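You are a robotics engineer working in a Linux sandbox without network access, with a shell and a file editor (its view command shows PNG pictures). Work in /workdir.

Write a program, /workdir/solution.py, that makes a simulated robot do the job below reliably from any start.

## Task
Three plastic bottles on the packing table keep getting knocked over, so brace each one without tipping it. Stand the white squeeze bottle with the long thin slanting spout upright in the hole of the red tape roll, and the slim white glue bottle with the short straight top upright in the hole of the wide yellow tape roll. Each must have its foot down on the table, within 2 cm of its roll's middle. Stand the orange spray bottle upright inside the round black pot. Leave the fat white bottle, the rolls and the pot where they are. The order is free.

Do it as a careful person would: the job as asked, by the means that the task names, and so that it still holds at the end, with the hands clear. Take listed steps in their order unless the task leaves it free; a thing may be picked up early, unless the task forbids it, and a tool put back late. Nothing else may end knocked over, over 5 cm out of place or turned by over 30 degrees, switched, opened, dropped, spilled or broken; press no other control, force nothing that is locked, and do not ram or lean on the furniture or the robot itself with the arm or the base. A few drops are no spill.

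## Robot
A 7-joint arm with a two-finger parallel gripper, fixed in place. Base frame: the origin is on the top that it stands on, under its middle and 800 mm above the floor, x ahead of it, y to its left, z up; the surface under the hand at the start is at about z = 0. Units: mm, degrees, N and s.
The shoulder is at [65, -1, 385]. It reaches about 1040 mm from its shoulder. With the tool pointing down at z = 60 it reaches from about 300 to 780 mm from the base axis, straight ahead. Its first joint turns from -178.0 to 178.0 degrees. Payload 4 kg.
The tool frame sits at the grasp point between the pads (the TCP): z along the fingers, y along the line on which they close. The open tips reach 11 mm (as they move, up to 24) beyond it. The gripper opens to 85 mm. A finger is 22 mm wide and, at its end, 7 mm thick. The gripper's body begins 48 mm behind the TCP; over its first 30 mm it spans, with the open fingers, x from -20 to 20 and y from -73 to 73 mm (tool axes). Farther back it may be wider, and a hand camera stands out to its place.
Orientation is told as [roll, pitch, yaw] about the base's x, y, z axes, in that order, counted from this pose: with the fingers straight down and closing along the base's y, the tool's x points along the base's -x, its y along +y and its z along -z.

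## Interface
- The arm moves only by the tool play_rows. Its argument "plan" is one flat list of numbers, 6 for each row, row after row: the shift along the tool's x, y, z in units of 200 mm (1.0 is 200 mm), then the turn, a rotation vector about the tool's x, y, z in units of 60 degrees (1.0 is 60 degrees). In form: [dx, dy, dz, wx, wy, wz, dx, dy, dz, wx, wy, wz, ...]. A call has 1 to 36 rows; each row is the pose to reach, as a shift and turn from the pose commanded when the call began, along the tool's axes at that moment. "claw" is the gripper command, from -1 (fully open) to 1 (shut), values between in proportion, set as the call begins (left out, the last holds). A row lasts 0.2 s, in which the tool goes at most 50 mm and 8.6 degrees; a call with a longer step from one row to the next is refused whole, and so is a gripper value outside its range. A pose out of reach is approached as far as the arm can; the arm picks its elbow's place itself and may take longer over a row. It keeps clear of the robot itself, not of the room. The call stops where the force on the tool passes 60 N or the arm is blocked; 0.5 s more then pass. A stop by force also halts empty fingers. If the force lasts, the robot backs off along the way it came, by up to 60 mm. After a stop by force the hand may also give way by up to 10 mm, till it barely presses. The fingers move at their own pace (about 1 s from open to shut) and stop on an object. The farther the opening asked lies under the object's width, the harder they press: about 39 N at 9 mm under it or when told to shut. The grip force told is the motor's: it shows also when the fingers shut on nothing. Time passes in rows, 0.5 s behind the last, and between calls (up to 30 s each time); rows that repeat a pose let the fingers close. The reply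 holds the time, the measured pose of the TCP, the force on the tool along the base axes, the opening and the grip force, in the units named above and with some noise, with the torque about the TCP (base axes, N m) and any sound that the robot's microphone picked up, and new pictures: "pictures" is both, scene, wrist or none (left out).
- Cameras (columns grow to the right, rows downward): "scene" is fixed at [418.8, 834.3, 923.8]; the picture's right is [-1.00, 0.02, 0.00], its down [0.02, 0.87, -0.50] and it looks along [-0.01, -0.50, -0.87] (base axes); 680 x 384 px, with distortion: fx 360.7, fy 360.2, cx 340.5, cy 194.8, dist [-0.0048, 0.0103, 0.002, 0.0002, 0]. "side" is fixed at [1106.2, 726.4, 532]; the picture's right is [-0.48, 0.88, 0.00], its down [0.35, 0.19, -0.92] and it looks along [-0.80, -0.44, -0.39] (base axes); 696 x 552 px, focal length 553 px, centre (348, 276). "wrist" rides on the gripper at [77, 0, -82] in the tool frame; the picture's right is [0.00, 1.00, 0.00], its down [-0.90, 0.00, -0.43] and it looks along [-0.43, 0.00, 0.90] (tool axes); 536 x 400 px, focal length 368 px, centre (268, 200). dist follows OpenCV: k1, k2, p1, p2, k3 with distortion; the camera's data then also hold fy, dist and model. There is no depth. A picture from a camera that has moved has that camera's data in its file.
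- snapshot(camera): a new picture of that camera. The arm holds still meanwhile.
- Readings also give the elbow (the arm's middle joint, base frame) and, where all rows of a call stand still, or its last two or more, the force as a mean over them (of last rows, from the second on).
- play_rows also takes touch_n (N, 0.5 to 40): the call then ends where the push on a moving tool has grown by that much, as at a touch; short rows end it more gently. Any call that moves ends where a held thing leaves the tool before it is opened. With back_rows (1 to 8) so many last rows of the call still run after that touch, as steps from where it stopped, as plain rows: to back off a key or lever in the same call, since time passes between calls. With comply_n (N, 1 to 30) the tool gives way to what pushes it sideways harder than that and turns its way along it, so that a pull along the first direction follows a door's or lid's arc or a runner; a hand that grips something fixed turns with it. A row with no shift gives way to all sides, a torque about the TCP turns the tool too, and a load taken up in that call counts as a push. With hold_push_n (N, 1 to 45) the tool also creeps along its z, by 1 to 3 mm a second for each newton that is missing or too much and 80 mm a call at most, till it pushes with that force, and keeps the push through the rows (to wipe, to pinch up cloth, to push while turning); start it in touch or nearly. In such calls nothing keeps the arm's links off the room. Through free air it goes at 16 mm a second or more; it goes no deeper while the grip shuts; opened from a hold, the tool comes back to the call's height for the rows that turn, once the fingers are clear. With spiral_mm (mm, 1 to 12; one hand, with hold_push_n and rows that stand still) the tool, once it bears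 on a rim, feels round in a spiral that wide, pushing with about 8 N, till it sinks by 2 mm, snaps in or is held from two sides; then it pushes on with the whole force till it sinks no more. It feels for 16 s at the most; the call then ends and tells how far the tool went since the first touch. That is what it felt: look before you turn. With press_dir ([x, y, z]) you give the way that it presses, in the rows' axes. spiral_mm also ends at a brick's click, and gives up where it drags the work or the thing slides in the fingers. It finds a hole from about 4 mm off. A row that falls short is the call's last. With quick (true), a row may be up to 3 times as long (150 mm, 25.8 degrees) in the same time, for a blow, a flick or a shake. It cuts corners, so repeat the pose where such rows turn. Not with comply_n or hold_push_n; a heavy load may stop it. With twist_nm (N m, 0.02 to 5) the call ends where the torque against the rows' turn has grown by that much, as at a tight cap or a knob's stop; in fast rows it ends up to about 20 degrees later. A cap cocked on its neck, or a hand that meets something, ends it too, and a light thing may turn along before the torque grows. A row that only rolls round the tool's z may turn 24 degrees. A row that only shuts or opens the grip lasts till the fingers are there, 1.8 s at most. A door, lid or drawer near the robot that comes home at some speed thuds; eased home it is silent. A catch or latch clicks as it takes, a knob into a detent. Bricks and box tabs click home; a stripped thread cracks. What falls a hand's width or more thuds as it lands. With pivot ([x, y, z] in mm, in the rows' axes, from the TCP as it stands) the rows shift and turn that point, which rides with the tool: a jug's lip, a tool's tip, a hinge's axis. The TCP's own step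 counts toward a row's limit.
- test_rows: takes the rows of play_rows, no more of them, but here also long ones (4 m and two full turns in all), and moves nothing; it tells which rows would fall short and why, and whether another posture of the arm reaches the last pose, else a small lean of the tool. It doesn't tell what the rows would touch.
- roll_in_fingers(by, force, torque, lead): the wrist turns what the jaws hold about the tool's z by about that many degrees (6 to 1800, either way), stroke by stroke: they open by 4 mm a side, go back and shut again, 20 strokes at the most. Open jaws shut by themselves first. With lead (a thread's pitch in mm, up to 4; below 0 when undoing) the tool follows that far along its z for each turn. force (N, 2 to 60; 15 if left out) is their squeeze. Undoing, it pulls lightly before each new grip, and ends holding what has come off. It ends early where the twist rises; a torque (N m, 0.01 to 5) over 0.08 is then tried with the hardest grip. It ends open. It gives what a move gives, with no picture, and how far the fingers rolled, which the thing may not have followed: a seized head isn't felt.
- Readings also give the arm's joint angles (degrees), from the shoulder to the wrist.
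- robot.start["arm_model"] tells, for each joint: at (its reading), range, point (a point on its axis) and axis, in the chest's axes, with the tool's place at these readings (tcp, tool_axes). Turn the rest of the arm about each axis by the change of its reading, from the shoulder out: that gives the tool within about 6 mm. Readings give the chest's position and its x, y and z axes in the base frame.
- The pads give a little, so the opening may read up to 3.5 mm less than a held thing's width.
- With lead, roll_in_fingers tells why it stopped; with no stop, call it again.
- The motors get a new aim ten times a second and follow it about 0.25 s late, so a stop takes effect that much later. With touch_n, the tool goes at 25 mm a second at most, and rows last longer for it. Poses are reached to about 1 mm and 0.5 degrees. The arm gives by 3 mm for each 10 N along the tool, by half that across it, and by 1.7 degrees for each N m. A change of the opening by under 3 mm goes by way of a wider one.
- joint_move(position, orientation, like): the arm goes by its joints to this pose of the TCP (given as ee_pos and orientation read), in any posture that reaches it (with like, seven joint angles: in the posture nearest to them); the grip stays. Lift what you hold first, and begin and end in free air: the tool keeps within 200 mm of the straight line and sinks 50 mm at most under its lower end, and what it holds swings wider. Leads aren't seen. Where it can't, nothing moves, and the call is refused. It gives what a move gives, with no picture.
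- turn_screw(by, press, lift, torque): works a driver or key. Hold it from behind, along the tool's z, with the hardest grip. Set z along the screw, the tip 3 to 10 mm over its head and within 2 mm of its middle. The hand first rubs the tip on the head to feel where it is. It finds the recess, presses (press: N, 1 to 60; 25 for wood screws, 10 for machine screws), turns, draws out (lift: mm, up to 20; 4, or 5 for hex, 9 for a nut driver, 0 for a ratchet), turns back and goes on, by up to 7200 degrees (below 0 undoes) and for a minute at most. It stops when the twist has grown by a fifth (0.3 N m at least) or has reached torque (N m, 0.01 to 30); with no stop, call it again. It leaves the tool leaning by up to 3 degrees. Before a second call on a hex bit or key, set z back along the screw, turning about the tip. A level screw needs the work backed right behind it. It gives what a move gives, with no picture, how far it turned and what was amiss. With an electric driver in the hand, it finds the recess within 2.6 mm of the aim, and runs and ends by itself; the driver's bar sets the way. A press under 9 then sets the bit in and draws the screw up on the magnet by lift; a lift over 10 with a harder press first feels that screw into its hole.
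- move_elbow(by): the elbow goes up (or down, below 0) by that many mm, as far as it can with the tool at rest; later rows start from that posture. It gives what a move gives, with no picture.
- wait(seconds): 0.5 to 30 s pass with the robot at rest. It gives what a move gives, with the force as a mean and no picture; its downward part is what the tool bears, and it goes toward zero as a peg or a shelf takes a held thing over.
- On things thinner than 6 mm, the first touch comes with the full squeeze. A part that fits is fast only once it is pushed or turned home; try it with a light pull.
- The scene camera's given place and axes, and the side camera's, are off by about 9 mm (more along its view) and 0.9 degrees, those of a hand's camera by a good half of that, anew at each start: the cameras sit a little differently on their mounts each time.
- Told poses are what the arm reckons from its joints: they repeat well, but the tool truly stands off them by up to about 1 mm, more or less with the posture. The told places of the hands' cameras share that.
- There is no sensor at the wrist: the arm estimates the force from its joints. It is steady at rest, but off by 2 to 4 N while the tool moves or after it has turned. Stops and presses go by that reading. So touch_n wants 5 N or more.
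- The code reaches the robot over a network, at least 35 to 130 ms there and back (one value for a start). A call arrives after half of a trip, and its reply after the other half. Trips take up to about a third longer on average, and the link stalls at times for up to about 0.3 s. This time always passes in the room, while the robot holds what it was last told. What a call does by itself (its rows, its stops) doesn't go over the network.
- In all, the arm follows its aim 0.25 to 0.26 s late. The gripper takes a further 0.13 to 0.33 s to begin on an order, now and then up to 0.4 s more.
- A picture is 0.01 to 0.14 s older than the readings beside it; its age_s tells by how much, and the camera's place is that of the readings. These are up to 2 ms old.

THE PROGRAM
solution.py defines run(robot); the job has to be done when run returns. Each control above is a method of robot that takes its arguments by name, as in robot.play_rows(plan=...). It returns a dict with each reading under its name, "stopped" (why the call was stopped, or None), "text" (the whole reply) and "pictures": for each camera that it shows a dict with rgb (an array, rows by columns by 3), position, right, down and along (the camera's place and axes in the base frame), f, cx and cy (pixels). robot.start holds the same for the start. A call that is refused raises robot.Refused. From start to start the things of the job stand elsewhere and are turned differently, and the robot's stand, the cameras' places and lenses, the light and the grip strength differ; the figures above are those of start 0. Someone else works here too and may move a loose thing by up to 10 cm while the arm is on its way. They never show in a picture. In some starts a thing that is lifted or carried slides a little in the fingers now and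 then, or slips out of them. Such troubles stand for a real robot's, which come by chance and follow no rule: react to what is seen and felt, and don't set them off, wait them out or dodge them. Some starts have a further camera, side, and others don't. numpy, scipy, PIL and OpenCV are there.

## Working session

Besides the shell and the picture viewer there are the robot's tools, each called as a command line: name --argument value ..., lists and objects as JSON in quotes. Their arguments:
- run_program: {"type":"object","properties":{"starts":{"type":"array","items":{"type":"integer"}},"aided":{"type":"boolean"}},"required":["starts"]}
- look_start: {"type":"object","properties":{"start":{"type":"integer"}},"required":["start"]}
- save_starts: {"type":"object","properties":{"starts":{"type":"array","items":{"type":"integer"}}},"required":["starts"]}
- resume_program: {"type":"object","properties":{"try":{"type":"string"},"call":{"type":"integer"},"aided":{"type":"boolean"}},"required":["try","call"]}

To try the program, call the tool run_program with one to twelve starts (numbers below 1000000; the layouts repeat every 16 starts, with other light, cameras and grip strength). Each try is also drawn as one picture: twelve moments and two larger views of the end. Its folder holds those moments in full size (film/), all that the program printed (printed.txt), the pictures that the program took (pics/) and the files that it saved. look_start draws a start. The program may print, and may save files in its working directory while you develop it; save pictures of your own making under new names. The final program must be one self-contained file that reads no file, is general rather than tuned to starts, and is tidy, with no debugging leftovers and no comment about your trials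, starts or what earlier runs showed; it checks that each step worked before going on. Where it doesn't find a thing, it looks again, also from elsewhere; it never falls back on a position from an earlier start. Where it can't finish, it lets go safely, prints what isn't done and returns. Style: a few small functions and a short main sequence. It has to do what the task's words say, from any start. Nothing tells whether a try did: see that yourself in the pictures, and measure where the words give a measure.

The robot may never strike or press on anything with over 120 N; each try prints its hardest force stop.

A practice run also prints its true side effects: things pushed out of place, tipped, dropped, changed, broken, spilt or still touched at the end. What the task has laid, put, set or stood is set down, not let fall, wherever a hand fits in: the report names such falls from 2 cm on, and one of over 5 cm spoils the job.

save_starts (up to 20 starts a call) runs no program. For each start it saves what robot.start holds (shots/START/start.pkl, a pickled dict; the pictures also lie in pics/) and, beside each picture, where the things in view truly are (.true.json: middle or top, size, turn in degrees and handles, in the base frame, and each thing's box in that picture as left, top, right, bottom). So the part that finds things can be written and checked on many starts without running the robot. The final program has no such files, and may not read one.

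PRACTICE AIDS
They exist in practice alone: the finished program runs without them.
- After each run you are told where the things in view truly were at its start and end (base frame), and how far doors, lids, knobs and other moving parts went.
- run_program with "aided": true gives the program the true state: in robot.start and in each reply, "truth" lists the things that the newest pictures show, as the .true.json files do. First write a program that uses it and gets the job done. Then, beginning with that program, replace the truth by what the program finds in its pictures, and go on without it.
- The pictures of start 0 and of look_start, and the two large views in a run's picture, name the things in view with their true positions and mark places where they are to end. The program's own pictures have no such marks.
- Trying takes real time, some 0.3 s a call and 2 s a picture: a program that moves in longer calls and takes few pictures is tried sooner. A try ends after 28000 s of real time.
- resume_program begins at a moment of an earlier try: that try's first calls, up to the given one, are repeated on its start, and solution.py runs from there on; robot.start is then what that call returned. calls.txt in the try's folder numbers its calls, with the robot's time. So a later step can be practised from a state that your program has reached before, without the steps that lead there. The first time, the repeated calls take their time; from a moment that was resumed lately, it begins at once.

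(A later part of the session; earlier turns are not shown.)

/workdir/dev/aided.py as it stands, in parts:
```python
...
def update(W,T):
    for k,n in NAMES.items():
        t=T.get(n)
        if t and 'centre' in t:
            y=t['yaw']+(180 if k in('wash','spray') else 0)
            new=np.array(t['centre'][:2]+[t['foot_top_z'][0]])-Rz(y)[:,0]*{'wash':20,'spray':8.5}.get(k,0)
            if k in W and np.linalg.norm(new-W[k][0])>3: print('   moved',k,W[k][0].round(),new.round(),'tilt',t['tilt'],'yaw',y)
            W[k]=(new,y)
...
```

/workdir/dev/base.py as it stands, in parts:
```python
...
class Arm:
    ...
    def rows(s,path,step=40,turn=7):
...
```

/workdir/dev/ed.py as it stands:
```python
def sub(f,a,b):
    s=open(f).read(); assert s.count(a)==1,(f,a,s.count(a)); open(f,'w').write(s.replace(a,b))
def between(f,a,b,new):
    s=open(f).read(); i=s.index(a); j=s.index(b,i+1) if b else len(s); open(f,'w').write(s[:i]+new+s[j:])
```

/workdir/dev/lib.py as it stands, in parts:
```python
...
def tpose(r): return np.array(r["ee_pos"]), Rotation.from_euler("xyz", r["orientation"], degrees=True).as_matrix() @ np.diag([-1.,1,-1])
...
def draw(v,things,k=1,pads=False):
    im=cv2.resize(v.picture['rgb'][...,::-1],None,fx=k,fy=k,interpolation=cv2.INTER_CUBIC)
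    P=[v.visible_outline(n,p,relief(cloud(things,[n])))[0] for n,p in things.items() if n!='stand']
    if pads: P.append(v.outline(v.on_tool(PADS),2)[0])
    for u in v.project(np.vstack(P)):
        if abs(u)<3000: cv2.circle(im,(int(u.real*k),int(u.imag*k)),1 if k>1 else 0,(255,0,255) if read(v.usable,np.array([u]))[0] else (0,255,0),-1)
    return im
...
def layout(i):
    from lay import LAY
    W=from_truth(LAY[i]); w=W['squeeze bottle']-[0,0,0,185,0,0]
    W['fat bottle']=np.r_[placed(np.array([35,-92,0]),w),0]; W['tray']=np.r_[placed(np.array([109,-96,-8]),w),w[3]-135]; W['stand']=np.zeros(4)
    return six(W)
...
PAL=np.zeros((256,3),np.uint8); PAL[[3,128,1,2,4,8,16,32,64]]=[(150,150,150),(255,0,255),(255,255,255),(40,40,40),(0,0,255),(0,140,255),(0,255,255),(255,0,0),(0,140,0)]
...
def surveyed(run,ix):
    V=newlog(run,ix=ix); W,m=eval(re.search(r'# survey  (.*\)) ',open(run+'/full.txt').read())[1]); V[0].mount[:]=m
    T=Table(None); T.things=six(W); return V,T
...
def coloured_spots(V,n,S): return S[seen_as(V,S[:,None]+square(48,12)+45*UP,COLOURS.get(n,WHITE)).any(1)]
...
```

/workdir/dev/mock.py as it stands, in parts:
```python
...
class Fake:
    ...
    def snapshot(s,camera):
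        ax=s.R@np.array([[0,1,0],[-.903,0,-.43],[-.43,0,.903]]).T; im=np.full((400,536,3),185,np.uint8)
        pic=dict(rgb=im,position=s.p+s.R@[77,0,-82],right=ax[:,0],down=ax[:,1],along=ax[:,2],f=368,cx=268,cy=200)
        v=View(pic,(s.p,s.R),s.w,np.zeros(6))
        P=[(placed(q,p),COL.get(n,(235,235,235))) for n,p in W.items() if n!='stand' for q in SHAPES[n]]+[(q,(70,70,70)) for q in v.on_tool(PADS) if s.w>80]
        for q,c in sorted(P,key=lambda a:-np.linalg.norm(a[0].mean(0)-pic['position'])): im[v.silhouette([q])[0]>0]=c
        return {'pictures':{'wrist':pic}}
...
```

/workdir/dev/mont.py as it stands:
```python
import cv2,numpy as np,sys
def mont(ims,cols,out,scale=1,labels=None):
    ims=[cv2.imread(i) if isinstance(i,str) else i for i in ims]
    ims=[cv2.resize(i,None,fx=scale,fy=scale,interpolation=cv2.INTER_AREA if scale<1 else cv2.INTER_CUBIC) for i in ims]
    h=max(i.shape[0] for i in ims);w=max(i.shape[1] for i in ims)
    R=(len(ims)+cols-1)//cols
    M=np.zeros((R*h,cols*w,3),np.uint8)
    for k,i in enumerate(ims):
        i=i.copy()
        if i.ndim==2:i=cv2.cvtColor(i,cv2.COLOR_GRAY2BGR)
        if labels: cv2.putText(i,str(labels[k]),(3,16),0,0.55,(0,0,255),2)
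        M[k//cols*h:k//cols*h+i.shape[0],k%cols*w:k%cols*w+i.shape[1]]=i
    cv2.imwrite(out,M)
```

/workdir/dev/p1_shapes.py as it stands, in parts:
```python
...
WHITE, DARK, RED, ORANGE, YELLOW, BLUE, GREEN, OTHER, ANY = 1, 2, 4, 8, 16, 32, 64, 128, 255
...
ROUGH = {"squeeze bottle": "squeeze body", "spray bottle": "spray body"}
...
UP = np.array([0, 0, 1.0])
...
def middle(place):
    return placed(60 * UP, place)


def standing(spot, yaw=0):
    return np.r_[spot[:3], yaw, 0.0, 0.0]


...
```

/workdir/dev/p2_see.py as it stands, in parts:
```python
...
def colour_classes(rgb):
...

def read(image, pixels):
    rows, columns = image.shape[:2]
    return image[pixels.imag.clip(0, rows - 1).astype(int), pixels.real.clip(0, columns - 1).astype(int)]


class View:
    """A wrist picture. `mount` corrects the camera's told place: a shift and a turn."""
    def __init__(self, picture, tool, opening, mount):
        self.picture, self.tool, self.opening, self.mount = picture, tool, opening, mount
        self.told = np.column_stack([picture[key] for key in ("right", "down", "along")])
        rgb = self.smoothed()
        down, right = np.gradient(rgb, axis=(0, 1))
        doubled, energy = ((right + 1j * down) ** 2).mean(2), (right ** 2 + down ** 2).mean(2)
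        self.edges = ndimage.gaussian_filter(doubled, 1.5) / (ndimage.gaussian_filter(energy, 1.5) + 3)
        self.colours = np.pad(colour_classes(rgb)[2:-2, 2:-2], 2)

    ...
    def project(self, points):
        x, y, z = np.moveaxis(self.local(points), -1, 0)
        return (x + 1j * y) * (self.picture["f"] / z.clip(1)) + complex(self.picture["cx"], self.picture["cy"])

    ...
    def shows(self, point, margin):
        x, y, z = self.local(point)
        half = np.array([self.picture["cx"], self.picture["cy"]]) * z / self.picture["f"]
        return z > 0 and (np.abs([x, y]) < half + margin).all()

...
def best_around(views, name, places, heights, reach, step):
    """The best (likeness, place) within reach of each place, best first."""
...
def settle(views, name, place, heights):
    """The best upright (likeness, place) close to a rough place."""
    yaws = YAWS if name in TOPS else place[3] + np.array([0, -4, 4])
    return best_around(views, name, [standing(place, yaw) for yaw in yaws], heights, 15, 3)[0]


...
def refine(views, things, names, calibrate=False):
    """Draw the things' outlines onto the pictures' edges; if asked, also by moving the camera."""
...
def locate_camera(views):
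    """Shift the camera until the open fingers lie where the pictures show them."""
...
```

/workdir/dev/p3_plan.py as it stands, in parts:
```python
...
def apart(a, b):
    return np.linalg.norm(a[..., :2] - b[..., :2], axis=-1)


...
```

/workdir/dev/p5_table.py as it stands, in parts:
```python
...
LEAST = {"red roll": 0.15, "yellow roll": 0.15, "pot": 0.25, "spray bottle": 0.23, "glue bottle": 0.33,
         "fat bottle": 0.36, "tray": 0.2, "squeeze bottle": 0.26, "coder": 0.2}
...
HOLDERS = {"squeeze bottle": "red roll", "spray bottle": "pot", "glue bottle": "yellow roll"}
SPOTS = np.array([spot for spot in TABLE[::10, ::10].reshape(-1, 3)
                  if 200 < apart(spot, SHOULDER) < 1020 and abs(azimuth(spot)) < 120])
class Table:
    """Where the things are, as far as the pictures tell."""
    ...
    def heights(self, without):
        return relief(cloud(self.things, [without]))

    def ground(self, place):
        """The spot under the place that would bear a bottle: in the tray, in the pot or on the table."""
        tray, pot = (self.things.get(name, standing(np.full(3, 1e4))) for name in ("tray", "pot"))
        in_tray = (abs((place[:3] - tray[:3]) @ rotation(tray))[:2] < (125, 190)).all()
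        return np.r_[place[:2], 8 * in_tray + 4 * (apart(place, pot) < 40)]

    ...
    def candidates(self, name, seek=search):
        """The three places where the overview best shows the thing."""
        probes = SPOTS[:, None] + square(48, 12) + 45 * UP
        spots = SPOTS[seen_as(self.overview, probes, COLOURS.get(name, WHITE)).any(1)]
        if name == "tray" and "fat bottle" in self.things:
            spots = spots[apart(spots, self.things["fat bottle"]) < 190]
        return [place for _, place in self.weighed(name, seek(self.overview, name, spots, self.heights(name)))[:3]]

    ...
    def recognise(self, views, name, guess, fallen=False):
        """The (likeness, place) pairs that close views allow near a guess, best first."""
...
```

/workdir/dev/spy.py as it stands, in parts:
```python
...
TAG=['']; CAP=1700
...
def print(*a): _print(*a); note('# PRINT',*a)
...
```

```bash
cd /workdir/runs; sed -n '1,3p;168,200p' 023_start1000/calls.txt | cut -c1-200; ls 023_start1000/pics | wc -l; ls 023_start1000/pics | tail -4; ls 023_start1000/film
```

```text
1 1.3 s play_rows
2 5.0 s joint_move
3 6.0 s play_rows
168 624.5 s play_rows
169 625.8 s play_rows
170 628.6 s play_rows
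171 630.5 s play_rows
172 638.0 s joint_move
173 638.0 s snapshot
174 650.6 s joint_move
175 651.6 s play_rows
176 651.7 s snapshot
177 653.7 s play_rows
178 666.2 s joint_move
179 666.3 s snapshot
180 678.7 s joint_move
181 678.8 s snapshot
182 689.9 s joint_move
183 690.0 s snapshot
184 699.7 s joint_move
185 700.7 s play_rows
186 700.8 s snapshot
187 707.5 s play_rows
188 718.6 s joint_move
189 721.3 s play_rows
190 721.4 s snapshot
191 723.4 s play_rows
192 725.8 s play_rows
193 728.6 s play_rows
194 729.5 s play_rows
195 733.2 s play_rows
196 734.3 s play_rows
197 735.6 s play_rows
198 737.6 s play_rows
199 739.9 s play_rows
200 747.0 s joint_move
200
410_wrist.json
410_wrist.png
414_wrist.json
414_wrist.png
00_0s.png
01_24s.png
02_64s.png
03_140s.png
04_196s.png
05_307s.png
06_392s.png
07_510s.png
08_651s.png
09_919s.png
10_1140s.png
11_1350s.png
```

View /workdir/runs/023_start1000/film.png

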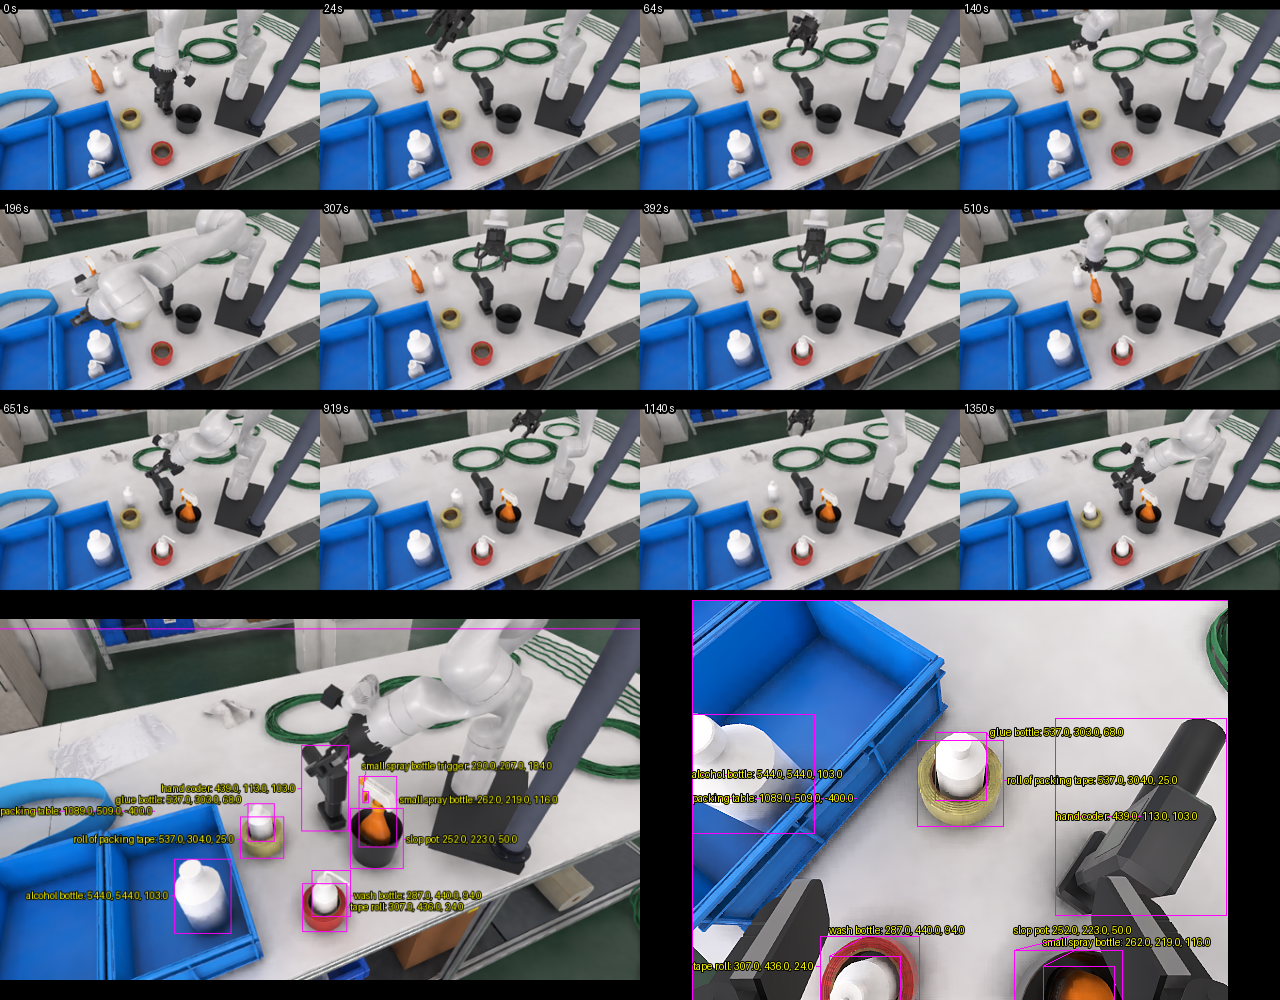

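```bash
cd /workdir/dev; cat > peek.py <<'E'

# ---- practice only: a picture when a hold fails
_park=park
def park(arm,table,name,*a):
    TAG.append('park '+name); arm.robot.snapshot(camera='wrist'); TAG.pop(); arm.robot.r.snapshot(camera='scene'); _park(arm,table,name,*a)
CAP=1100
E
cat p[1-9]_*.py spy.py peek.py > ../solution.py
```

```text
(no output)
```

run_program --starts '[1000,3010]' --aided true

```text
start 1000: the program ran to its end; ended at 1109 s after 221 calls; force stops 0; side effects: none; picture: runs/024_start1000/film.png
truly, at the start (base frame, mm): wash bottle middle [489.0, 635.0, 102.0], turned 5.0 degrees; packing table middle [1089.0, 509.0, -400.0], turned -135.0 degrees; glue bottle middle [754.0, 65.0, 68.0], turned -63.0 degrees; small spray bottle middle [854.0, 157.0, 112.0], turned 150.0 degrees; slop pot top [252.0, 223.0, 4.0], turned 76.0 degrees; tape roll middle [307.0, 436.0, 24.0], turned -135.0 degrees; hand coder middle [439.0, 113.0, 103.0], turned -135.0 degrees; slop pot middle [252.0, 223.0, 50.0], turned 76.0 degrees; alcohol bottle middle [544.0, 544.0, 103.0], turned -135.0 degrees; roll of packing tape middle [540.0, 310.0, 25.0], turned -135.0 degrees; sorting tray middle [619.0, 541.0, 58.0], turned -135.0 degrees
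truly, at the end (base frame, mm): wash bottle middle [489.0, 635.0, 102.0], turned 5.0 degrees; packing table middle [1089.0, 509.0, -400.0], turned -135.0 degrees; glue bottle middle [754.0, 65.0, 68.0], turned -63.0 degrees; small spray bottle middle [854.0, 157.0, 112.0], turned 150.0 degrees; coiled green belt middle [290.0, -559.0, 10.0], turned -144.0 degrees
truly, parts that move: small spray bottle trigger turns from 0 (shut) to 20 (open) degrees: -0 at the start, -0 to -0 on the way, -0 at the end
squeeze bottle: the fingers do not hold the bottle as they should
squeeze bottle: the fingers do not hold the bottle as they should
squeeze bottle: the bottle is not where it was
squeeze bottle: the bottle is not where it was
squeeze bottle: the fingers do not hold the bottle as they should
CAP

start 3010: the program ran to its end; ended at 855 s after 199 calls; force stops 0; side effects: none; picture: runs/024_start3010/film.png
truly, at the start (base frame, mm): wash bottle middle [524.0, 670.0, 102.0], turned 5.0 degrees; packing table middle [1124.0, 545.0, -400.0], turned -135.0 degrees; glue bottle middle [630.0, 55.0, 68.0], turned 156.0 degrees; small spray bottle middle [920.0, 243.0, 112.0], turned 101.0 degrees; slop pot top [252.0, 444.0, 4.0], turned -79.0 degrees; slop pot middle [252.0, 444.0, 50.0], turned -79.0 degrees; hand coder middle [474.0, 148.0, 103.0], turned -135.0 degrees; alcohol bottle middle [580.0, 580.0, 103.0], turned -135.0 degrees; tape roll middle [556.0, 254.0, 24.0], turned -135.0 degrees
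truly, at the end (base frame, mm): wash bottle middle [540.0, 267.0, 94.0], turned -44.0 degrees; packing table middle [1124.0, 545.0, -400.0], turned -135.0 degrees; glue bottle middle [751.0, 263.0, 68.0], turned 120.0 degrees; small spray bottle middle [249.0, 457.0, 116.0], turned -77.0 degrees; alcohol bottle middle [580.0, 580.0, 103.0], turned -135.0 degrees; hand coder middle [474.0, 148.0, 103.0], turned -135.0 degrees; tape roll middle [556.0, 254.0, 24.0], turned -135.0 degrees; sorting tray middle [654.0, 576.0, 58.0], turned -135.0 degrees; roll of packing tape middle [749.0, 265.0, 25.0], turned -135.0 degrees; small spray bottle trigger middle [243.0, 487.0, 184.0], turned to -0.0 degrees (shut 0.0, open 20.0)
truly, parts that move: small spray bottle trigger turns from 0 (shut) to 20 (open) degrees: -0 at the start, -0 to -0 on the way, -0 at the end
```

```bash
cd /workdir/dev; cp old/r022/solution.py ../solution.py; grep "^#" ../runs/024_start1000/full.txt | sed -E 's/, 0, 0\]/]/g; s/array//g; s/  +/ /g' | cut -c1-420 | head -52
```

```text
# sweep 9 0.4s
# weighed red roll [(55, [307, 431, 0, -4]), (43, [307, 436, 0, 4]), (3, [400, 428, 0, 4])] 0.0s
# weighed pot [(56, [252, 221, 0, -4]), (55, [254, 218, 0, -4]), (25, [61, 145, 0, -4])] 0.0s
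# weighed yellow roll [(32, [536, 307, 0, 0]), (31, [536, 309, 0, 0]), (7, [-124, 1021, 0, 4])] 0.0s
# weighed red roll [(53, [307, 433, 0, 0]), (53, [307, 433, 0, 0]), (6, [319, 347, 0, -4])] 0.0s
# inspect red roll (True, [([306.7, 432.7, 0. , -0.7, 0. , 0. ])]) 0.3s
# weighed yellow roll [(26, [545, 319, 0, -6]), (25, [543, 318, 0, -4]), (6, [450, 342, 0, 0])] 0.0s
# inspect yellow roll (True, [([549.1, 319.5, 0. , -8.7, 0. , 0. ])]) 0.2s
# weighed pot [(61, [251, 221, 0, 0]), (61, [251, 221, 0, 0]), (13, [412, 182, 0, 4])] 0.0s
# inspect pot (True, [([250.4, 221.8, 0. , -1.7, 0. , 0. ])]) 0.3s
# weighed spray bottle [(40, [846, 159, 0, 324]), (40, [846, 159, 0, 324]), (39, [846, 158, 0, 324])] 0.0s
# weighed spray bottle [(36, [844, 157, 0, 336]), (35, [843, 156, 0, 336]), (35, [843, 156, 0, 336])] 0.0s
# inspect spray bottle (True, [([845.6, 158.4, 0. , 331.2, 0. , 0. ])]) 1.8s
# weighed glue bottle [(73, [752, 62, 0, 0]), (73, [751, 64, 0, -4]), (73, [751, 62, 0, 4])] 0.0s
# weighed glue bottle [(64, [752, 62, 0, 4]), (64, [752, 62, 0, 4]), (17, [803, 107, 0, 4])] 0.0s
# inspect glue bottle (True, [([752.2, 62.8, 0. , 2.7, 0. , 0. ])]) 0.3s
# weighed fat bottle [(46, [545, 542, 0, -4]), (46, [545, 542, 0, 0]), (35, [318, 417, 0, 4])] 0.0s
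# weighed fat bottle [(43, [545, 542, 0, -4]), (43, [545, 542, 0, -4]), (15, [538, 615, 0, 0])] 0.0s
# inspect fat bottle (True, [([545.1, 543.6, 0. , -8.8, 0. , 0. ])]) 0.3s
# weighed tray [(59, [621, 539, 0, 44]), (59, [622, 539, 0, 44]), (43, [618, 536, 0, 40])] 0.0s
# weighed tray [(63, [618, 542, 0, 44]), (62, [621, 540, 0, 44]), (46, [620, 540, 0, 40])] 0.0s
# inspect tray (True, [([617.4, 540.6, 0. , 44.9, 0. , 0. ])]) 2.4s
# weighed squeeze bottle [(23, [897, -186, 0, 348]), (20, [294, 435, 0, 228]), (8, [401, -349, 0, 312])] 0.0s
# weighed squeeze bottle [(17, [787, -253, 0, 228]), (15, [890, -179, 0, 348]), (15, [891, -180, 0, 0])] 0.0s
# weighed squeeze bottle [(19, [787, -250, 0, 228]), (18, [887, -185, 0, 0]), (17, [888, -186, 0, 0])] 0.0s
# inspect squeeze bottle (False, []) 3.3s
# weighed squeeze bottle [(16, [290, 407, 0, 252]), (15, [445, 393, 0, 300]), (15, [309, 447, 0, 252])] 0.0s
# weighed squeeze bottle [(18, [309, 447, 0, 252]), (18, [287, 404, 0, 12]), (16, [451, 384, 0, 312])] 0.0s
# inspect squeeze bottle (False, []) 2.9s
# weighed squeeze bottle [(25, [263, -380, 0, 216]), (12, [535, -197, 0, 192]), (10, [394, -481, 0, 216])] 0.0s
# weighed squeeze bottle [(28, [260, -380, 0, 216]), (18, [538, -194, 0, 192]), (14, [394, -481, 0, 216])] 0.0s
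# weighed squeeze bottle [(35, [142, -474, 0, 276]), (24, [245, -386, 0, 216]), (23, [252, -386, 0, 216])] 0.0s
# weighed squeeze bottle [(41, [142, -474, 0, 276]), (28, [257, -383, 0, 204]), (27, [261, -383, 0, 204])] 0.0s
# inspect squeeze bottle (True, [([ 143.9, -470. , 0. , 272.9, 0. , 0. ])]) 3.8s
# inspect squeeze bottle (True, [([ 143.9, -470. , 0. , 272.9, 0. , 0. ])]) 7.6s
# weighed coder [(47, [436, 114, 0, 316]), (39, [442, 108, 0, 316]), (33, [433, 111, 0, 320])] 0.0s
# weighed coder [(31, [443, 108, 0, 316]), (31, [445, 105, 0, 316]), (27, [447, 111, 0, 320])] 0.0s
# inspect coder (True, [([441.8, 107.4, 0. , 314.5, 0. , 0. ])]) 2.4s
# survey ({'stand': [0.0, 0.0, 0.0, 0.0, 0.0, 0.0], 'red roll': [306.9, 432.3, 0.0, 0.2, 0.0, 0.0], 'yellow roll': [548.1, 316.2, 0.0, -4.8, 0.0, 0.0], 'pot': [251.2, 221.4, 0.0, 0.1, 0.0, 0.0], 'spray bottle': [845.3, 158.1, 0.0, 329.8, 0.0, 0.0], 'glue bottle': [752.1, 62.2, 0.0, 1.4, 0.0, 0.0], 'fat bottle': [544.4, 541.3, 8.0, -8.8, 0.0, 0.0], 'tray': [617.4, 540.6, 0.0, 44.9, 0.0, 0.0], 'squeeze bottle': [146.2,
# weighed red roll [(56, [307, 432, 0, 0]), (56, [307, 432, 0, 0]), (7, [224, 405, 0, 4])] 0.0s
# inspect red roll (True, [([306.6, 432.5, 0. , 0.8, 0. , 0. ])]) 0.3s
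# weighed squeeze bottle [(35, [129, -495, 0, 276]), (33, [124, -508, 0, 288]), (32, [137, -480, 0, 264])] 0.0s
# weighed squeeze bottle [(29, [129, -495, 0, 264]), (28, [121, -514, 0, 276]), (27, [161, -459, 0, 252])] 0.0s
# inspect squeeze bottle (True, [([ 127.1, -494.8, 0. , 266.6, 0. , 0. ])]) 3.7s
# plan_grasp squeeze bottle [Hold(height=125, depth=14, opening=48, width=31, tilt=45, lift=95, sag=55), np.float64(-112.27130166877068), np.float64(24.312201593534418)] 0.5s
# still_there squeeze bottle True 0.0s
# reach_for squeeze bottle None 0.1s
# PRINT squeeze bottle: the fingers do not hold the bottle as they should
# weighed red roll [(56, [307, 432, 0, 0]), (55, [307, 432, 0, 5]), (7, [309, 343, 0, -4])] 0.0s
# inspect red roll (True, [([306.6, 432.5, 0. , 0. , 0. , 0. ])]) 0.2s
# weighed squeeze bottle [(33, [131, -491, 0, 264]), (33, [117, -524, 0, 288]), (32, [184, -437, 0, 24])] 0.0s
# weighed squeeze bottle [(34, [184, -437, 0, 24]), (34, [104, -566, 5, 72, 50, 342]), (33, [104, -569, 12, 72, 50, 342])] 0.0s
```

```bash
cd /workdir/dev; export OMP_NUM_THREADS=1 OPENBLAS_NUM_THREADS=1; cat > t42.py <<'E'
from lib import *
V,T=surveyed('../runs/024_start1000',range(45)); L=layout(8); print(V[0].mount, [(i,v.tag[8:12]) for i,v in enumerate(V)][9:])
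def pair(i,W): return np.vstack([draw(V[i],W),PAL[V[i].colours]])
sq=L['squeeze bottle']
print([(i,np.round(v.project(middle(sq)))) for i,v in enumerate(V) if v.shows(middle(sq),0)])
cv2.imwrite('/tmp/a.png',np.hstack([pair(11,{k:T.things[k] for k in('yellow roll','stand')}),pair(8,{k:L[k] for k in('squeeze bottle','stand')}),pair(35,{k:T.things[k] for k in('squeeze bottle','stand')})]))
E
python t42.py
```

```text
[ 1.1 -3.  -0.6  0.  -0.1  0.6] [(9, 'red '), (10, 'red '), (11, 'yell'), (12, 'yell'), (13, 'pot'), (14, 'pot'), (15, 'spra'), (16, 'spra'), (17, 'glue'), (18, 'glue'), (19, 'fat '), (20, 'fat '), (21, 'tray'), (22, 'tray'), (23, 'sque'), (24, 'sque'), (25, 'sque'), (26, 'sque'), (27, 'sque'), (28, 'sque'), (29, 'sque'), (30, 'sque'), (31, 'sque'), (32, 'sque'), (33, 'sque'), (34, 'sque'), (35, 'sque'), (36, 'sque'), (37, 'sque'), (38, 'sque'), (39, 'code'), (40, 'code'), (41, 'red '), (42, 'red '), (43, 'sque'), (44, 'sque')]
[(1, np.complex128(485+70j)), (7, np.complex128(202+211j)), (8, np.complex128(438+235j)), (9, np.complex128(464+84j)), (11, np.complex128(147+1j)), (19, np.complex128(264+101j)), (20, np.complex128(186+162j)), (21, np.complex128(153+144j)), (22, np.complex128(213+283j)), (27, np.complex128(451+66j)), (29, np.complex128(475+94j)), (41, np.complex128(439+57j))]
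```

View /tmp/a.png

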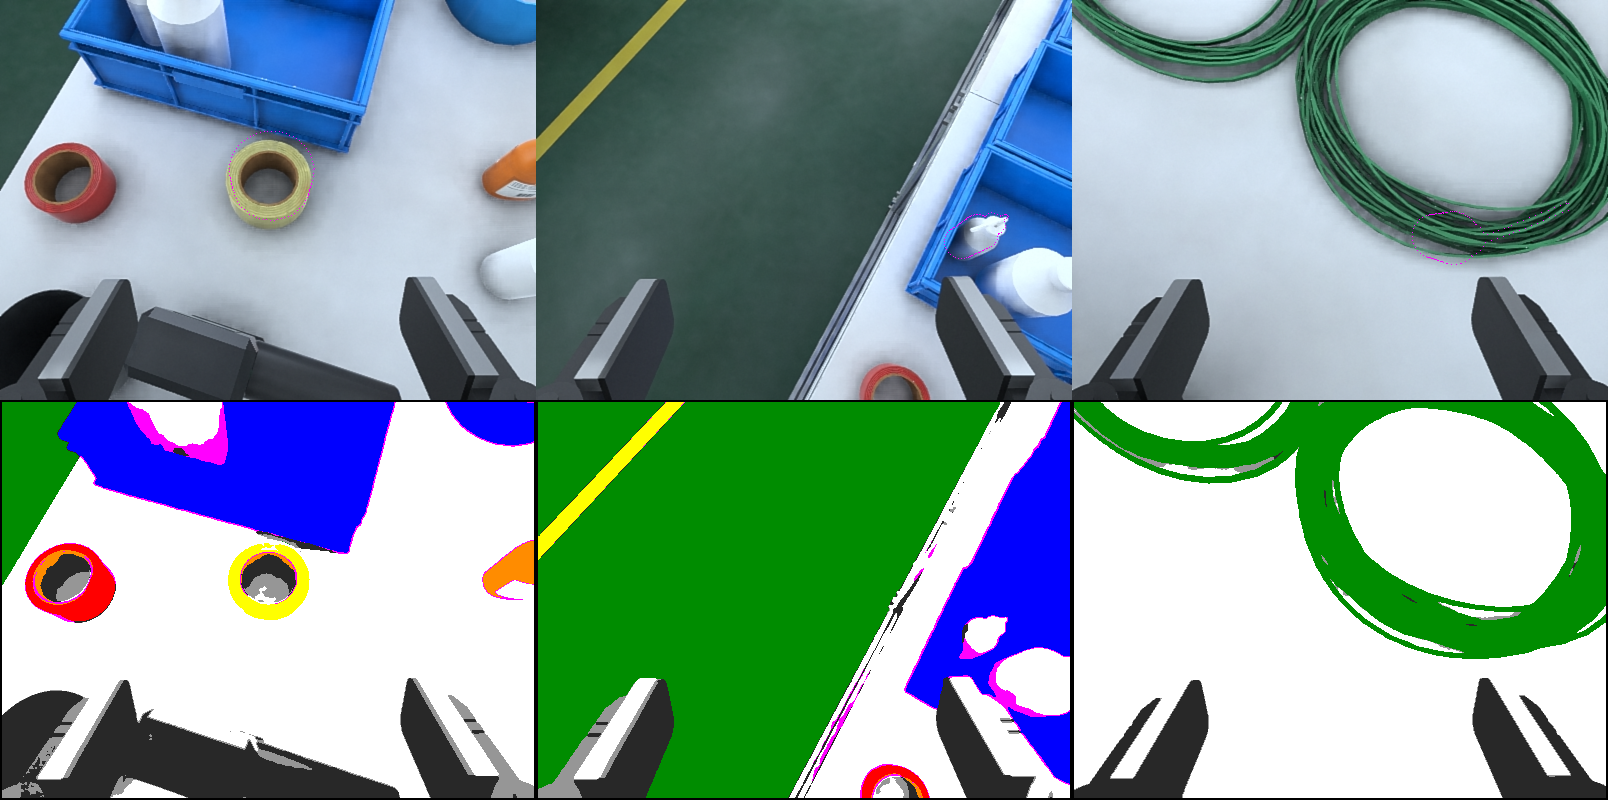

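```bash
cd /workdir/dev; export OMP_NUM_THREADS=1 OPENBLAS_NUM_THREADS=1; ls ../runs/023_start1000/pics | head -12 | tr '\n' ' '; f=$(ls ../runs/023_start1000/pics/*wrist.json | sed -n 2p); cat $f | tr -d ' \n'; echo; python - <<'E'
from lib import *
V,T=surveyed('../runs/024_start1000',range(9)); L=layout(8); T.overview=V; n='squeeze bottle'; T.things.pop(n); T.things.pop('coder')
for v in V[:2]: print((v.picture['position']-v.tool[0])@v.tool[1], (v.tool[1].T@v.told).round(3).tolist(), v.picture['f'])
spots=coloured_spots(V,n,SPOTS); print(len(spots),apart(spots,L[n]).min())
b=best_around(V,ROUGH[n],[standing(s) for s in spots],0*T.heights(n),49,7)
for v,p in b[:14]: print(round(v,2),p[:2],round(apart(p,L[n])))
print(settle(V,n,L[n],T.heights(n)))
E
```

```text
000_scene.json 000_scene.png 000_side.json 000_side.png 000_wrist.json 000_wrist.png 005_wrist.json 005_wrist.png 008_wrist.json 008_wrist.png 011_wrist.json 011_wrist.png {"position":[32.7,456.4,586.4],"right":[0.6988,0.7153,0.0006],"down":[0.714,-0.6975,0.0611],"along":[0.0442,-0.0423,-0.9981],"f":368.4,"cx":268.0,"cy":200.0,"age_s":0.054}
[ 77.   -1.5 -80.6] [[0.001, -0.902, -0.431], [1.0, 0.001, -0.0], [0.0, -0.431, 0.902]] 368.4
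[ 76.3  -1.3 -80.8] [[-0.001, -0.902, -0.432], [1.0, -0.001, 0.001], [-0.001, -0.432, 0.902]] 368.4
128 37.81127308999733
0.55 [749.  65.] 620
0.51 [751.  65.] 621
0.3 [ 407. -349.] 991
0.29 [828. 165.] 570
0.29 [300. 435.] 290
0.27 [514. 635.] 5
0.26 [742.  49.] 632
0.26 [535. 307.] 331
0.25 [ 479. -286.] 923
0.25 [ 700. -207.] 865
0.25 [ 935. -242.] 977
0.25 [765.  49.] 641
0.25 [379. 172.] 483
0.24 [ 393. -558.] 1200
(np.float64(0.3713404242291043), array([508.9, 633.7,   8. , 192. ,   0. ,   0. ]))
```

```bash
cd /workdir/dev; export OMP_NUM_THREADS=1 OPENBLAS_NUM_THREADS=1; cat >> lib.py <<'E'
import json
CAM=np.array([[0,-.902,-.431],[1,0,0],[0,-.431,.902]])
def rawpics(run,n=27):
    out=[]
    for f in sorted(glob.glob(run+'/pics/*_wrist.json'),key=lambda f:int(os.path.basename(f).split('_')[0]))[1:n+1]:
        p={k:np.array(v) if isinstance(v,list) else v for k,v in json.load(open(f)).items()}; p['rgb']=cv2.imread(f[:-4]+'png')[...,::-1].copy()
        R=np.column_stack([p[k] for k in('right','down','along')])@CAM.T; out.append((p,(p['position']-R@[77,0,-82],R)))
    return out
def pictures(run,n=27):
    if os.path.exists(run+'/log.pkl'): return [(l['pic'],tpose(l['now'])) for l in pickle.load(open(run+'/log.pkl','rb'))[:n]]
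    return rawpics(run,n)
def allruns():
    D={}
    for r in sorted(glob.glob('/workdir/runs/0[1-9][0-9]_start*')):
        if os.path.basename(r)[:3] not in('015','019'): D[int(r.split('start')[1])]=r
    return D
HOLD_XY={0:((231,405),(441,407),(198,247)),1:((279,646),(462,384),(199,286)),2:((556,254),(749,265),(252,444)),3:((285,540),(445,318),(243,211)),
4:((399,393),(553,290),(5,297)),5:((366,477),(532,228),(149,312)),6:((307,542),(401,446),(133,368)),7:((274,515),(552,237),(20,320)),
8:((307,436),(540,310),(252,223)),9:((223,332),(478,216),(300,488)),10:((313,503),(538,210),(184,410)),11:((360,450),(783,267),(152,392)),
12:((267,200),(545,199),(385,405)),13:((390,552),(502,362),(24,376)),14:((619,-37),(542,-367),(411,57)),15:((347,411),(619,227),(182,265))}
def fulllayout(k):
    L=layout(k%16)
    for n,p in zip(('red roll','yellow roll','pot'),HOLD_XY[k%16]): L[n]=np.r_[p,0,0,0,0.]
    return L
E
cat > t43.py <<'E'
from lib import *
os.makedirs('/workdir/dev/sv',exist_ok=True); rows=[]
for k,r in allruns().items():
    P=pictures(r)
    if len(P)<27: print('short',r,len(P)); continue
    pickle.dump(P,open('sv/%d.pkl'%k,'wb')); T=[]
    for p,_ in P[:16]:
        rgb=p['rgb'][::3,::3].astype(np.float32); t=np.median(rgb[(colour_classes(rgb)==WHITE)],0); T.append(np.r_[100*t/t.mean(),t.mean()])
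    rows.append((k,np.median(T,0),np.std(T,0)))
rows.sort(key=lambda r:r[1][0]-r[1][2]); print(len(rows))
for r in rows[:5]+rows[5:-5:9]+rows[-5:]: print(*r)
print([r[1][1].round(1) for r in sorted(rows,key=lambda r:r[1][1])][::10])
E
python t43.py
```

```text
short /workdir/runs/012_start33 0
short /workdir/runs/012_start39 0
short /workdir/runs/012_start42 0
77
1000 [ 93.2  99.8 106.9 209.5] [ 0.4  0.3  0.6 12.3]
211 [ 94.6  98.3 107.3 201.2] [ 0.5  0.3  0.7 12.7]
202 [ 95.7  99.4 104.9 165.3] [ 0.6  0.2  0.8 12.6]
77 [ 96.  100.2 103.9 200.2] [ 0.2  0.2  0.3 14.6]
100 [ 97.   98.  104.7 179.7] [ 0.7  0.3  0.8 12.7]
38 [ 96.6  99.2 104.1 189.8] [ 0.6  0.2  0.7 13.8]
35 [ 98.   99.8 102.1 194.7] [ 0.5  0.2  0.6 11.9]
49 [ 99.7  99.4 100.9 215.1] [ 0.3  0.2  0.4 12.8]
16 [100.2 100.   99.8 252.8] [0.7 0.2 0.7 8.4]
204 [101.6  98.6 100.1 199.7] [ 0.8  0.4  0.9 12. ]
207 [102.3  98.2  99.5 200. ] [ 0.4  0.2  0.5 10.4]
8012 [102.6  99.8  97.7 143.8] [ 0.6  0.3  0.7 12.2]
64 [103.6 100.3  96.1 188. ] [ 0.6  0.3  0.7 14.7]
201 [105.8  99.2  95.1 176.5] [ 0.7  0.2  0.8 12.5]
6014 [105.8  99.6  94.8 227.7] [ 1.9  0.5  1.6 14.3]
209 [105.4 100.4  94.2 231.2] [ 0.9  0.4  0.7 11.4]
66 [108.3  99.5  92.3 188. ] [ 0.6  0.3  0.7 12.1]
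110 [110.   97.3  92.4 206.2] [ 1.7  1.   1.  23.9]
[np.float32(97.3), np.float32(98.6), np.float32(99.0), np.float32(99.4), np.float32(99.7), np.float32(100.0), np.float32(100.3), np.float32(100.6)]
```

```bash
cd /workdir/dev; export OMP_NUM_THREADS=1 OPENBLAS_NUM_THREADS=1; cat > t44.py <<'E'
# offline survey on stored pictures: python t44.py TAG PART NPARTS
from lib import *
tag,part,parts=sys.argv[1],int(sys.argv[2]),int(sys.argv[3]); out={}
K=sorted(int(os.path.basename(f)[:-4]) for f in glob.glob('sv/*.pkl'))
if len(sys.argv)>4: K=list(map(int,sys.argv[4:]))
for k in K[part::parts]:
    m=np.zeros(6); V=[View(p,t,85,m) for p,t in pickle.load(open('sv/%d.pkl'%k,'rb'))]; L=fulllayout(k); T=Table(None); T.overview=V[:9]; R={}
    locate_camera(T.overview)
    holders={n:p for n in HOLDERS.values() for p in T.candidates(n)[:1]}; T.things.update(holders); refine(T.overview,T.things,holders,calibrate=True)
    for n in LEAST:
        t=time.process_time(); C=[T.things.pop(n)] if n in T.things else T.candidates(n); t=time.process_time()-t
        rank=min([i for i,c in enumerate(C) if apart(c,L[n])<60]+[9])
        off=lambda v:abs(v.project(middle(L[n]))-(268+172j))
        i=min(range(9,26),key=lambda i:off(V[i])+off(V[i+1])); views=V[i:i+2]
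        F=T.recognise(views,n,C[rank] if rank<9 else L[n]); v,p=F[0]
        if 'bottle' in n: p=standing(T.ground(middle(p)),p[3])
        T.things[n],T.close_ups[n]=p,views; refine(views,T.things,[n]); R[n]=dict(rank=rank,v=v,t=t,aim=off(V[i])+off(V[i+1]))
    exact=[n for n in T.close_ups if n not in('tray','coder')]
    for n in exact: T.things[n][2]=T.ground(T.things[n])[2]*(n!='pot')
    for _ in range(2): refine(sum(T.close_ups.values(),T.overview),T.things,exact,calibrate=True)
    for n in LEAST:
        p=settle(T.close_ups[n],n,T.things[n],T.heights(n))[1]; T.things[n]=p; refine(T.close_ups[n],T.things,[n]); R[n]['e']=apart(p,L[n])
    R['W']=(T.things,m); out[k]=R
pickle.dump(out,open('/tmp/sv_%s_%d.pkl'%(tag,part),'wb'))
E
cat > t45.py <<'E'
from lib import *
for tag in sys.argv[1:]:
    D={}
    for f in glob.glob('/tmp/sv_%s_?.pkl'%tag): D.update(pickle.load(open(f,'rb')))
    print('==',tag,len(D))
    for n in LEAST:
        ok={k:R[n] for k,R in D.items() if R[n]['aim']<150}; e=sorted((round(float(r['e']),1),k) for k,r in ok.items()); v=sorted((round(100*r['v']),k) for k,r in ok.items())
        print(n[:6],len(ok),'err',e[len(e)//2][0],e[-3:],'| like',v[len(v)//2][0],v[:3],'| rank',[(k,R[n]['rank']) for k,R in D.items() if R[n]['rank']],'t %.1f'%np.mean([r['t'] for r in ok.values()]))
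E
time (python t44.py base 0 2 & python t44.py base 1 2; wait); python t45.py base
```

```text
Still running in the background as job /tmp/bash_jobs.1000/1f7bba15051b (pid 28839).
```

```bash
for i in $(seq 110); do [ -f /tmp/bash_jobs.1000/1f7bba15051b/rc ] && break; sleep 5; done; cat /tmp/bash_jobs.1000/1f7bba15051b/stdout; tail -5 /tmp/bash_jobs.1000/1f7bba15051b/stderr
```

```text
(no output)
```

```bash
ps aux | grep t44 | head -3 | cut -c1-150; ls /tmp/sv_*; for i in $(seq 110); do [ -f /tmp/bash_jobs.1000/1f7bba15051b/rc ] && break; sleep 5; done; cat /tmp/bash_jobs.1000/1f7bba15051b/stdout; tail -5 /tmp/bash_jobs.1000/1f7bba15051b/stderr
```

```text
agent    29539  0.0  0.0   4320  2652 ?        S    13:03   0:00 grep t44
== base 77
red ro 77 err 1.4 [(2.9, 3010), (3.0, 65), (3.5, 1000)] | like 63 [(45, 83), (51, 17), (52, 77)] | rank [] t 0.0
yellow 77 err 1.3 [(2.8, 74), (6.2, 211), (11.5, 1000)] | like 56 [(14, 110), (23, 211), (27, 1000)] | rank [] t 0.0
pot 77 err 1.3 [(2.7, 36), (2.9, 71), (3.1, 3010)] | like 65 [(40, 6014), (50, 100), (54, 200)] | rank [] t 0.0
spray  77 err 1.4 [(2.8, 221), (2.9, 65), (3.4, 1000)] | like 48 [(29, 16), (36, 1000), (37, 74)] | rank [] t 4.3
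glue b 76 err 1.4 [(3.1, 1000), (3.3, 74), (3.5, 83)] | like 66 [(54, 49), (58, 74), (58, 225)] | rank [] t 1.5
fat bo 76 err 1.5 [(2.9, 58), (3.0, 8012), (3.2, 1000)] | like 52 [(43, 1000), (45, 35), (45, 77)] | rank [] t 2.2
tray 76 err 2.7 [(6.7, 203), (7.0, 5008), (8.8, 7007)] | like 63 [(55, 212), (57, 48), (57, 220)] | rank [] t 8.5
squeez 74 err 1.4 [(2.5, 8012), (2.6, 58), (2.6, 221)] | like 45 [(38, 211), (39, 51), (39, 225)] | rank [(6014, 9), (1000, 9)] t 3.5
coder 74 err 4.8 [(7.7, 224), (8.0, 62), (8.0, 216)] | like 35 [(32, 25), (32, 71), (32, 83)] | rank [] t 28.5

real	44m40.303s
user	86m25.957s
sys	0m1.782s
ls: cannot access '/tmp/sv_*': No such file or directory
```

```bash
cd /workdir/dev; export OMP_NUM_THREADS=1 OPENBLAS_NUM_THREADS=1; cp /tmp/sv_base_?.pkl old/; python - <<'E'
from ed import *
sub('p2_see.py','''def read(image''','''def balanced(rgb):
    """The picture without its colour cast, which shows in all that is about white."""
    pale = rgb[colour_classes(rgb) == WHITE]
    tint = np.median(pale, axis=0) if len(pale) > 1000 else np.ones(3, rgb.dtype)
    return rgb * (tint.mean() / tint)


def read(image''')
sub('p2_see.py','colour_classes(rgb)[2:-2','colour_classes(balanced(rgb))[2:-2')
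E
cat > t46.py <<'E'
from lib import *
D={}
for f in glob.glob('old/sv_base_?.pkl'): D.update(pickle.load(open(f,'rb')))
out={}; part=int(sys.argv[1]); crops=[]
for k in sorted(D)[part::2]:
    W,m=D[k]['W']; V=[View(p,t,85,m) for p,t in pickle.load(open('sv/%d.pkl'%k,'rb'))[:13]]; L=fulllayout(k); T=Table(None); T.overview=V[:9]; T.things=dict(W)
    n='yellow roll'; v,p=T.recognise(V[11:13],n,L[n]+standing(np.array([5,4,0])))[0]; T.things[n]=p; refine(V[11:13],T.things,[n]); e=apart(p,L[n])
    n='squeeze bottle'; T.things.pop(n); T.things.pop('coder'); spots=coloured_spots(V[:9],n,SPOTS); r=[]
    for S in spots,[T.ground(s) for s in spots]:
        b=best_around(V[:9],ROUGH[n],[standing(s) for s in S],0*T.heights(n),49,7); r.append(min([i for i,(_,p) in enumerate(b) if apart(p,L[n])<20]+[99]))
    out[k]=(round(100*v),round(float(e),1),*r,round(100*settle(V[:9],n,L[n],T.heights(n))[0]))
    if k in(110,211,1000,16,66,8012):
        c=V[11].project(L['yellow roll'][:3]+25*UP); x,y=int(c.real),int(c.imag); s=np.s_[y-70:y+70,x-70:x+70]
        cv2.imwrite('/tmp/y%d.png'%k,np.vstack([V[11].picture['rgb'][s][...,::-1],PAL[V[11].colours][s]]))
pickle.dump(out,open('/tmp/o%d.pkl'%part,'wb'))
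E
time (python t46.py 0 & python t46.py 1; wait); python - <<'E'
from lib import *
O={**pickle.load(open('/tmp/o0.pkl','rb')),**pickle.load(open('/tmp/o1.pkl','rb'))}
for j,(n,s) in enumerate((('ylike',1),('yerr',-1),('rank0',-1),('rankg',-1),('sqlike',1))): S=sorted(O,key=lambda k:s*O[k][j]); print(n,[(k,O[k][j]) for k in S[:7]],'median',O[S[38]][j])
cv2.imwrite('/tmp/a.png',cv2.resize(np.hstack([cv2.imread('/tmp/y%d.png'%k) for k in(110,211,1000,16,66,8012)]),None,fx=1.3,fy=1.3))
E
```

```text
ylike [(77, 51), (215, 52), (6014, 52), (58, 53), (65, 53), (201, 53), (213, 53)] median 56
yerr [(1000, 3.3), (74, 2.7), (8012, 2.6), (221, 2.5), (3010, 2.5), (69, 2.4), (65, 2.2)] median 1.2
rank0 [(25, 4), (51, 3), (67, 3), (203, 3), (219, 3), (221, 3), (8012, 3)] median 2
rankg [(22, 4), (34, 4), (62, 3), (205, 3), (213, 3), (8012, 3), (37, 3)] median 2
sqlike [(51, 36), (50, 36), (27, 38), (18, 39), (34, 39), (221, 39), (19, 39)] median 42
real	2m23.949s
user	4m40.539s
sys	0m1.009s
```

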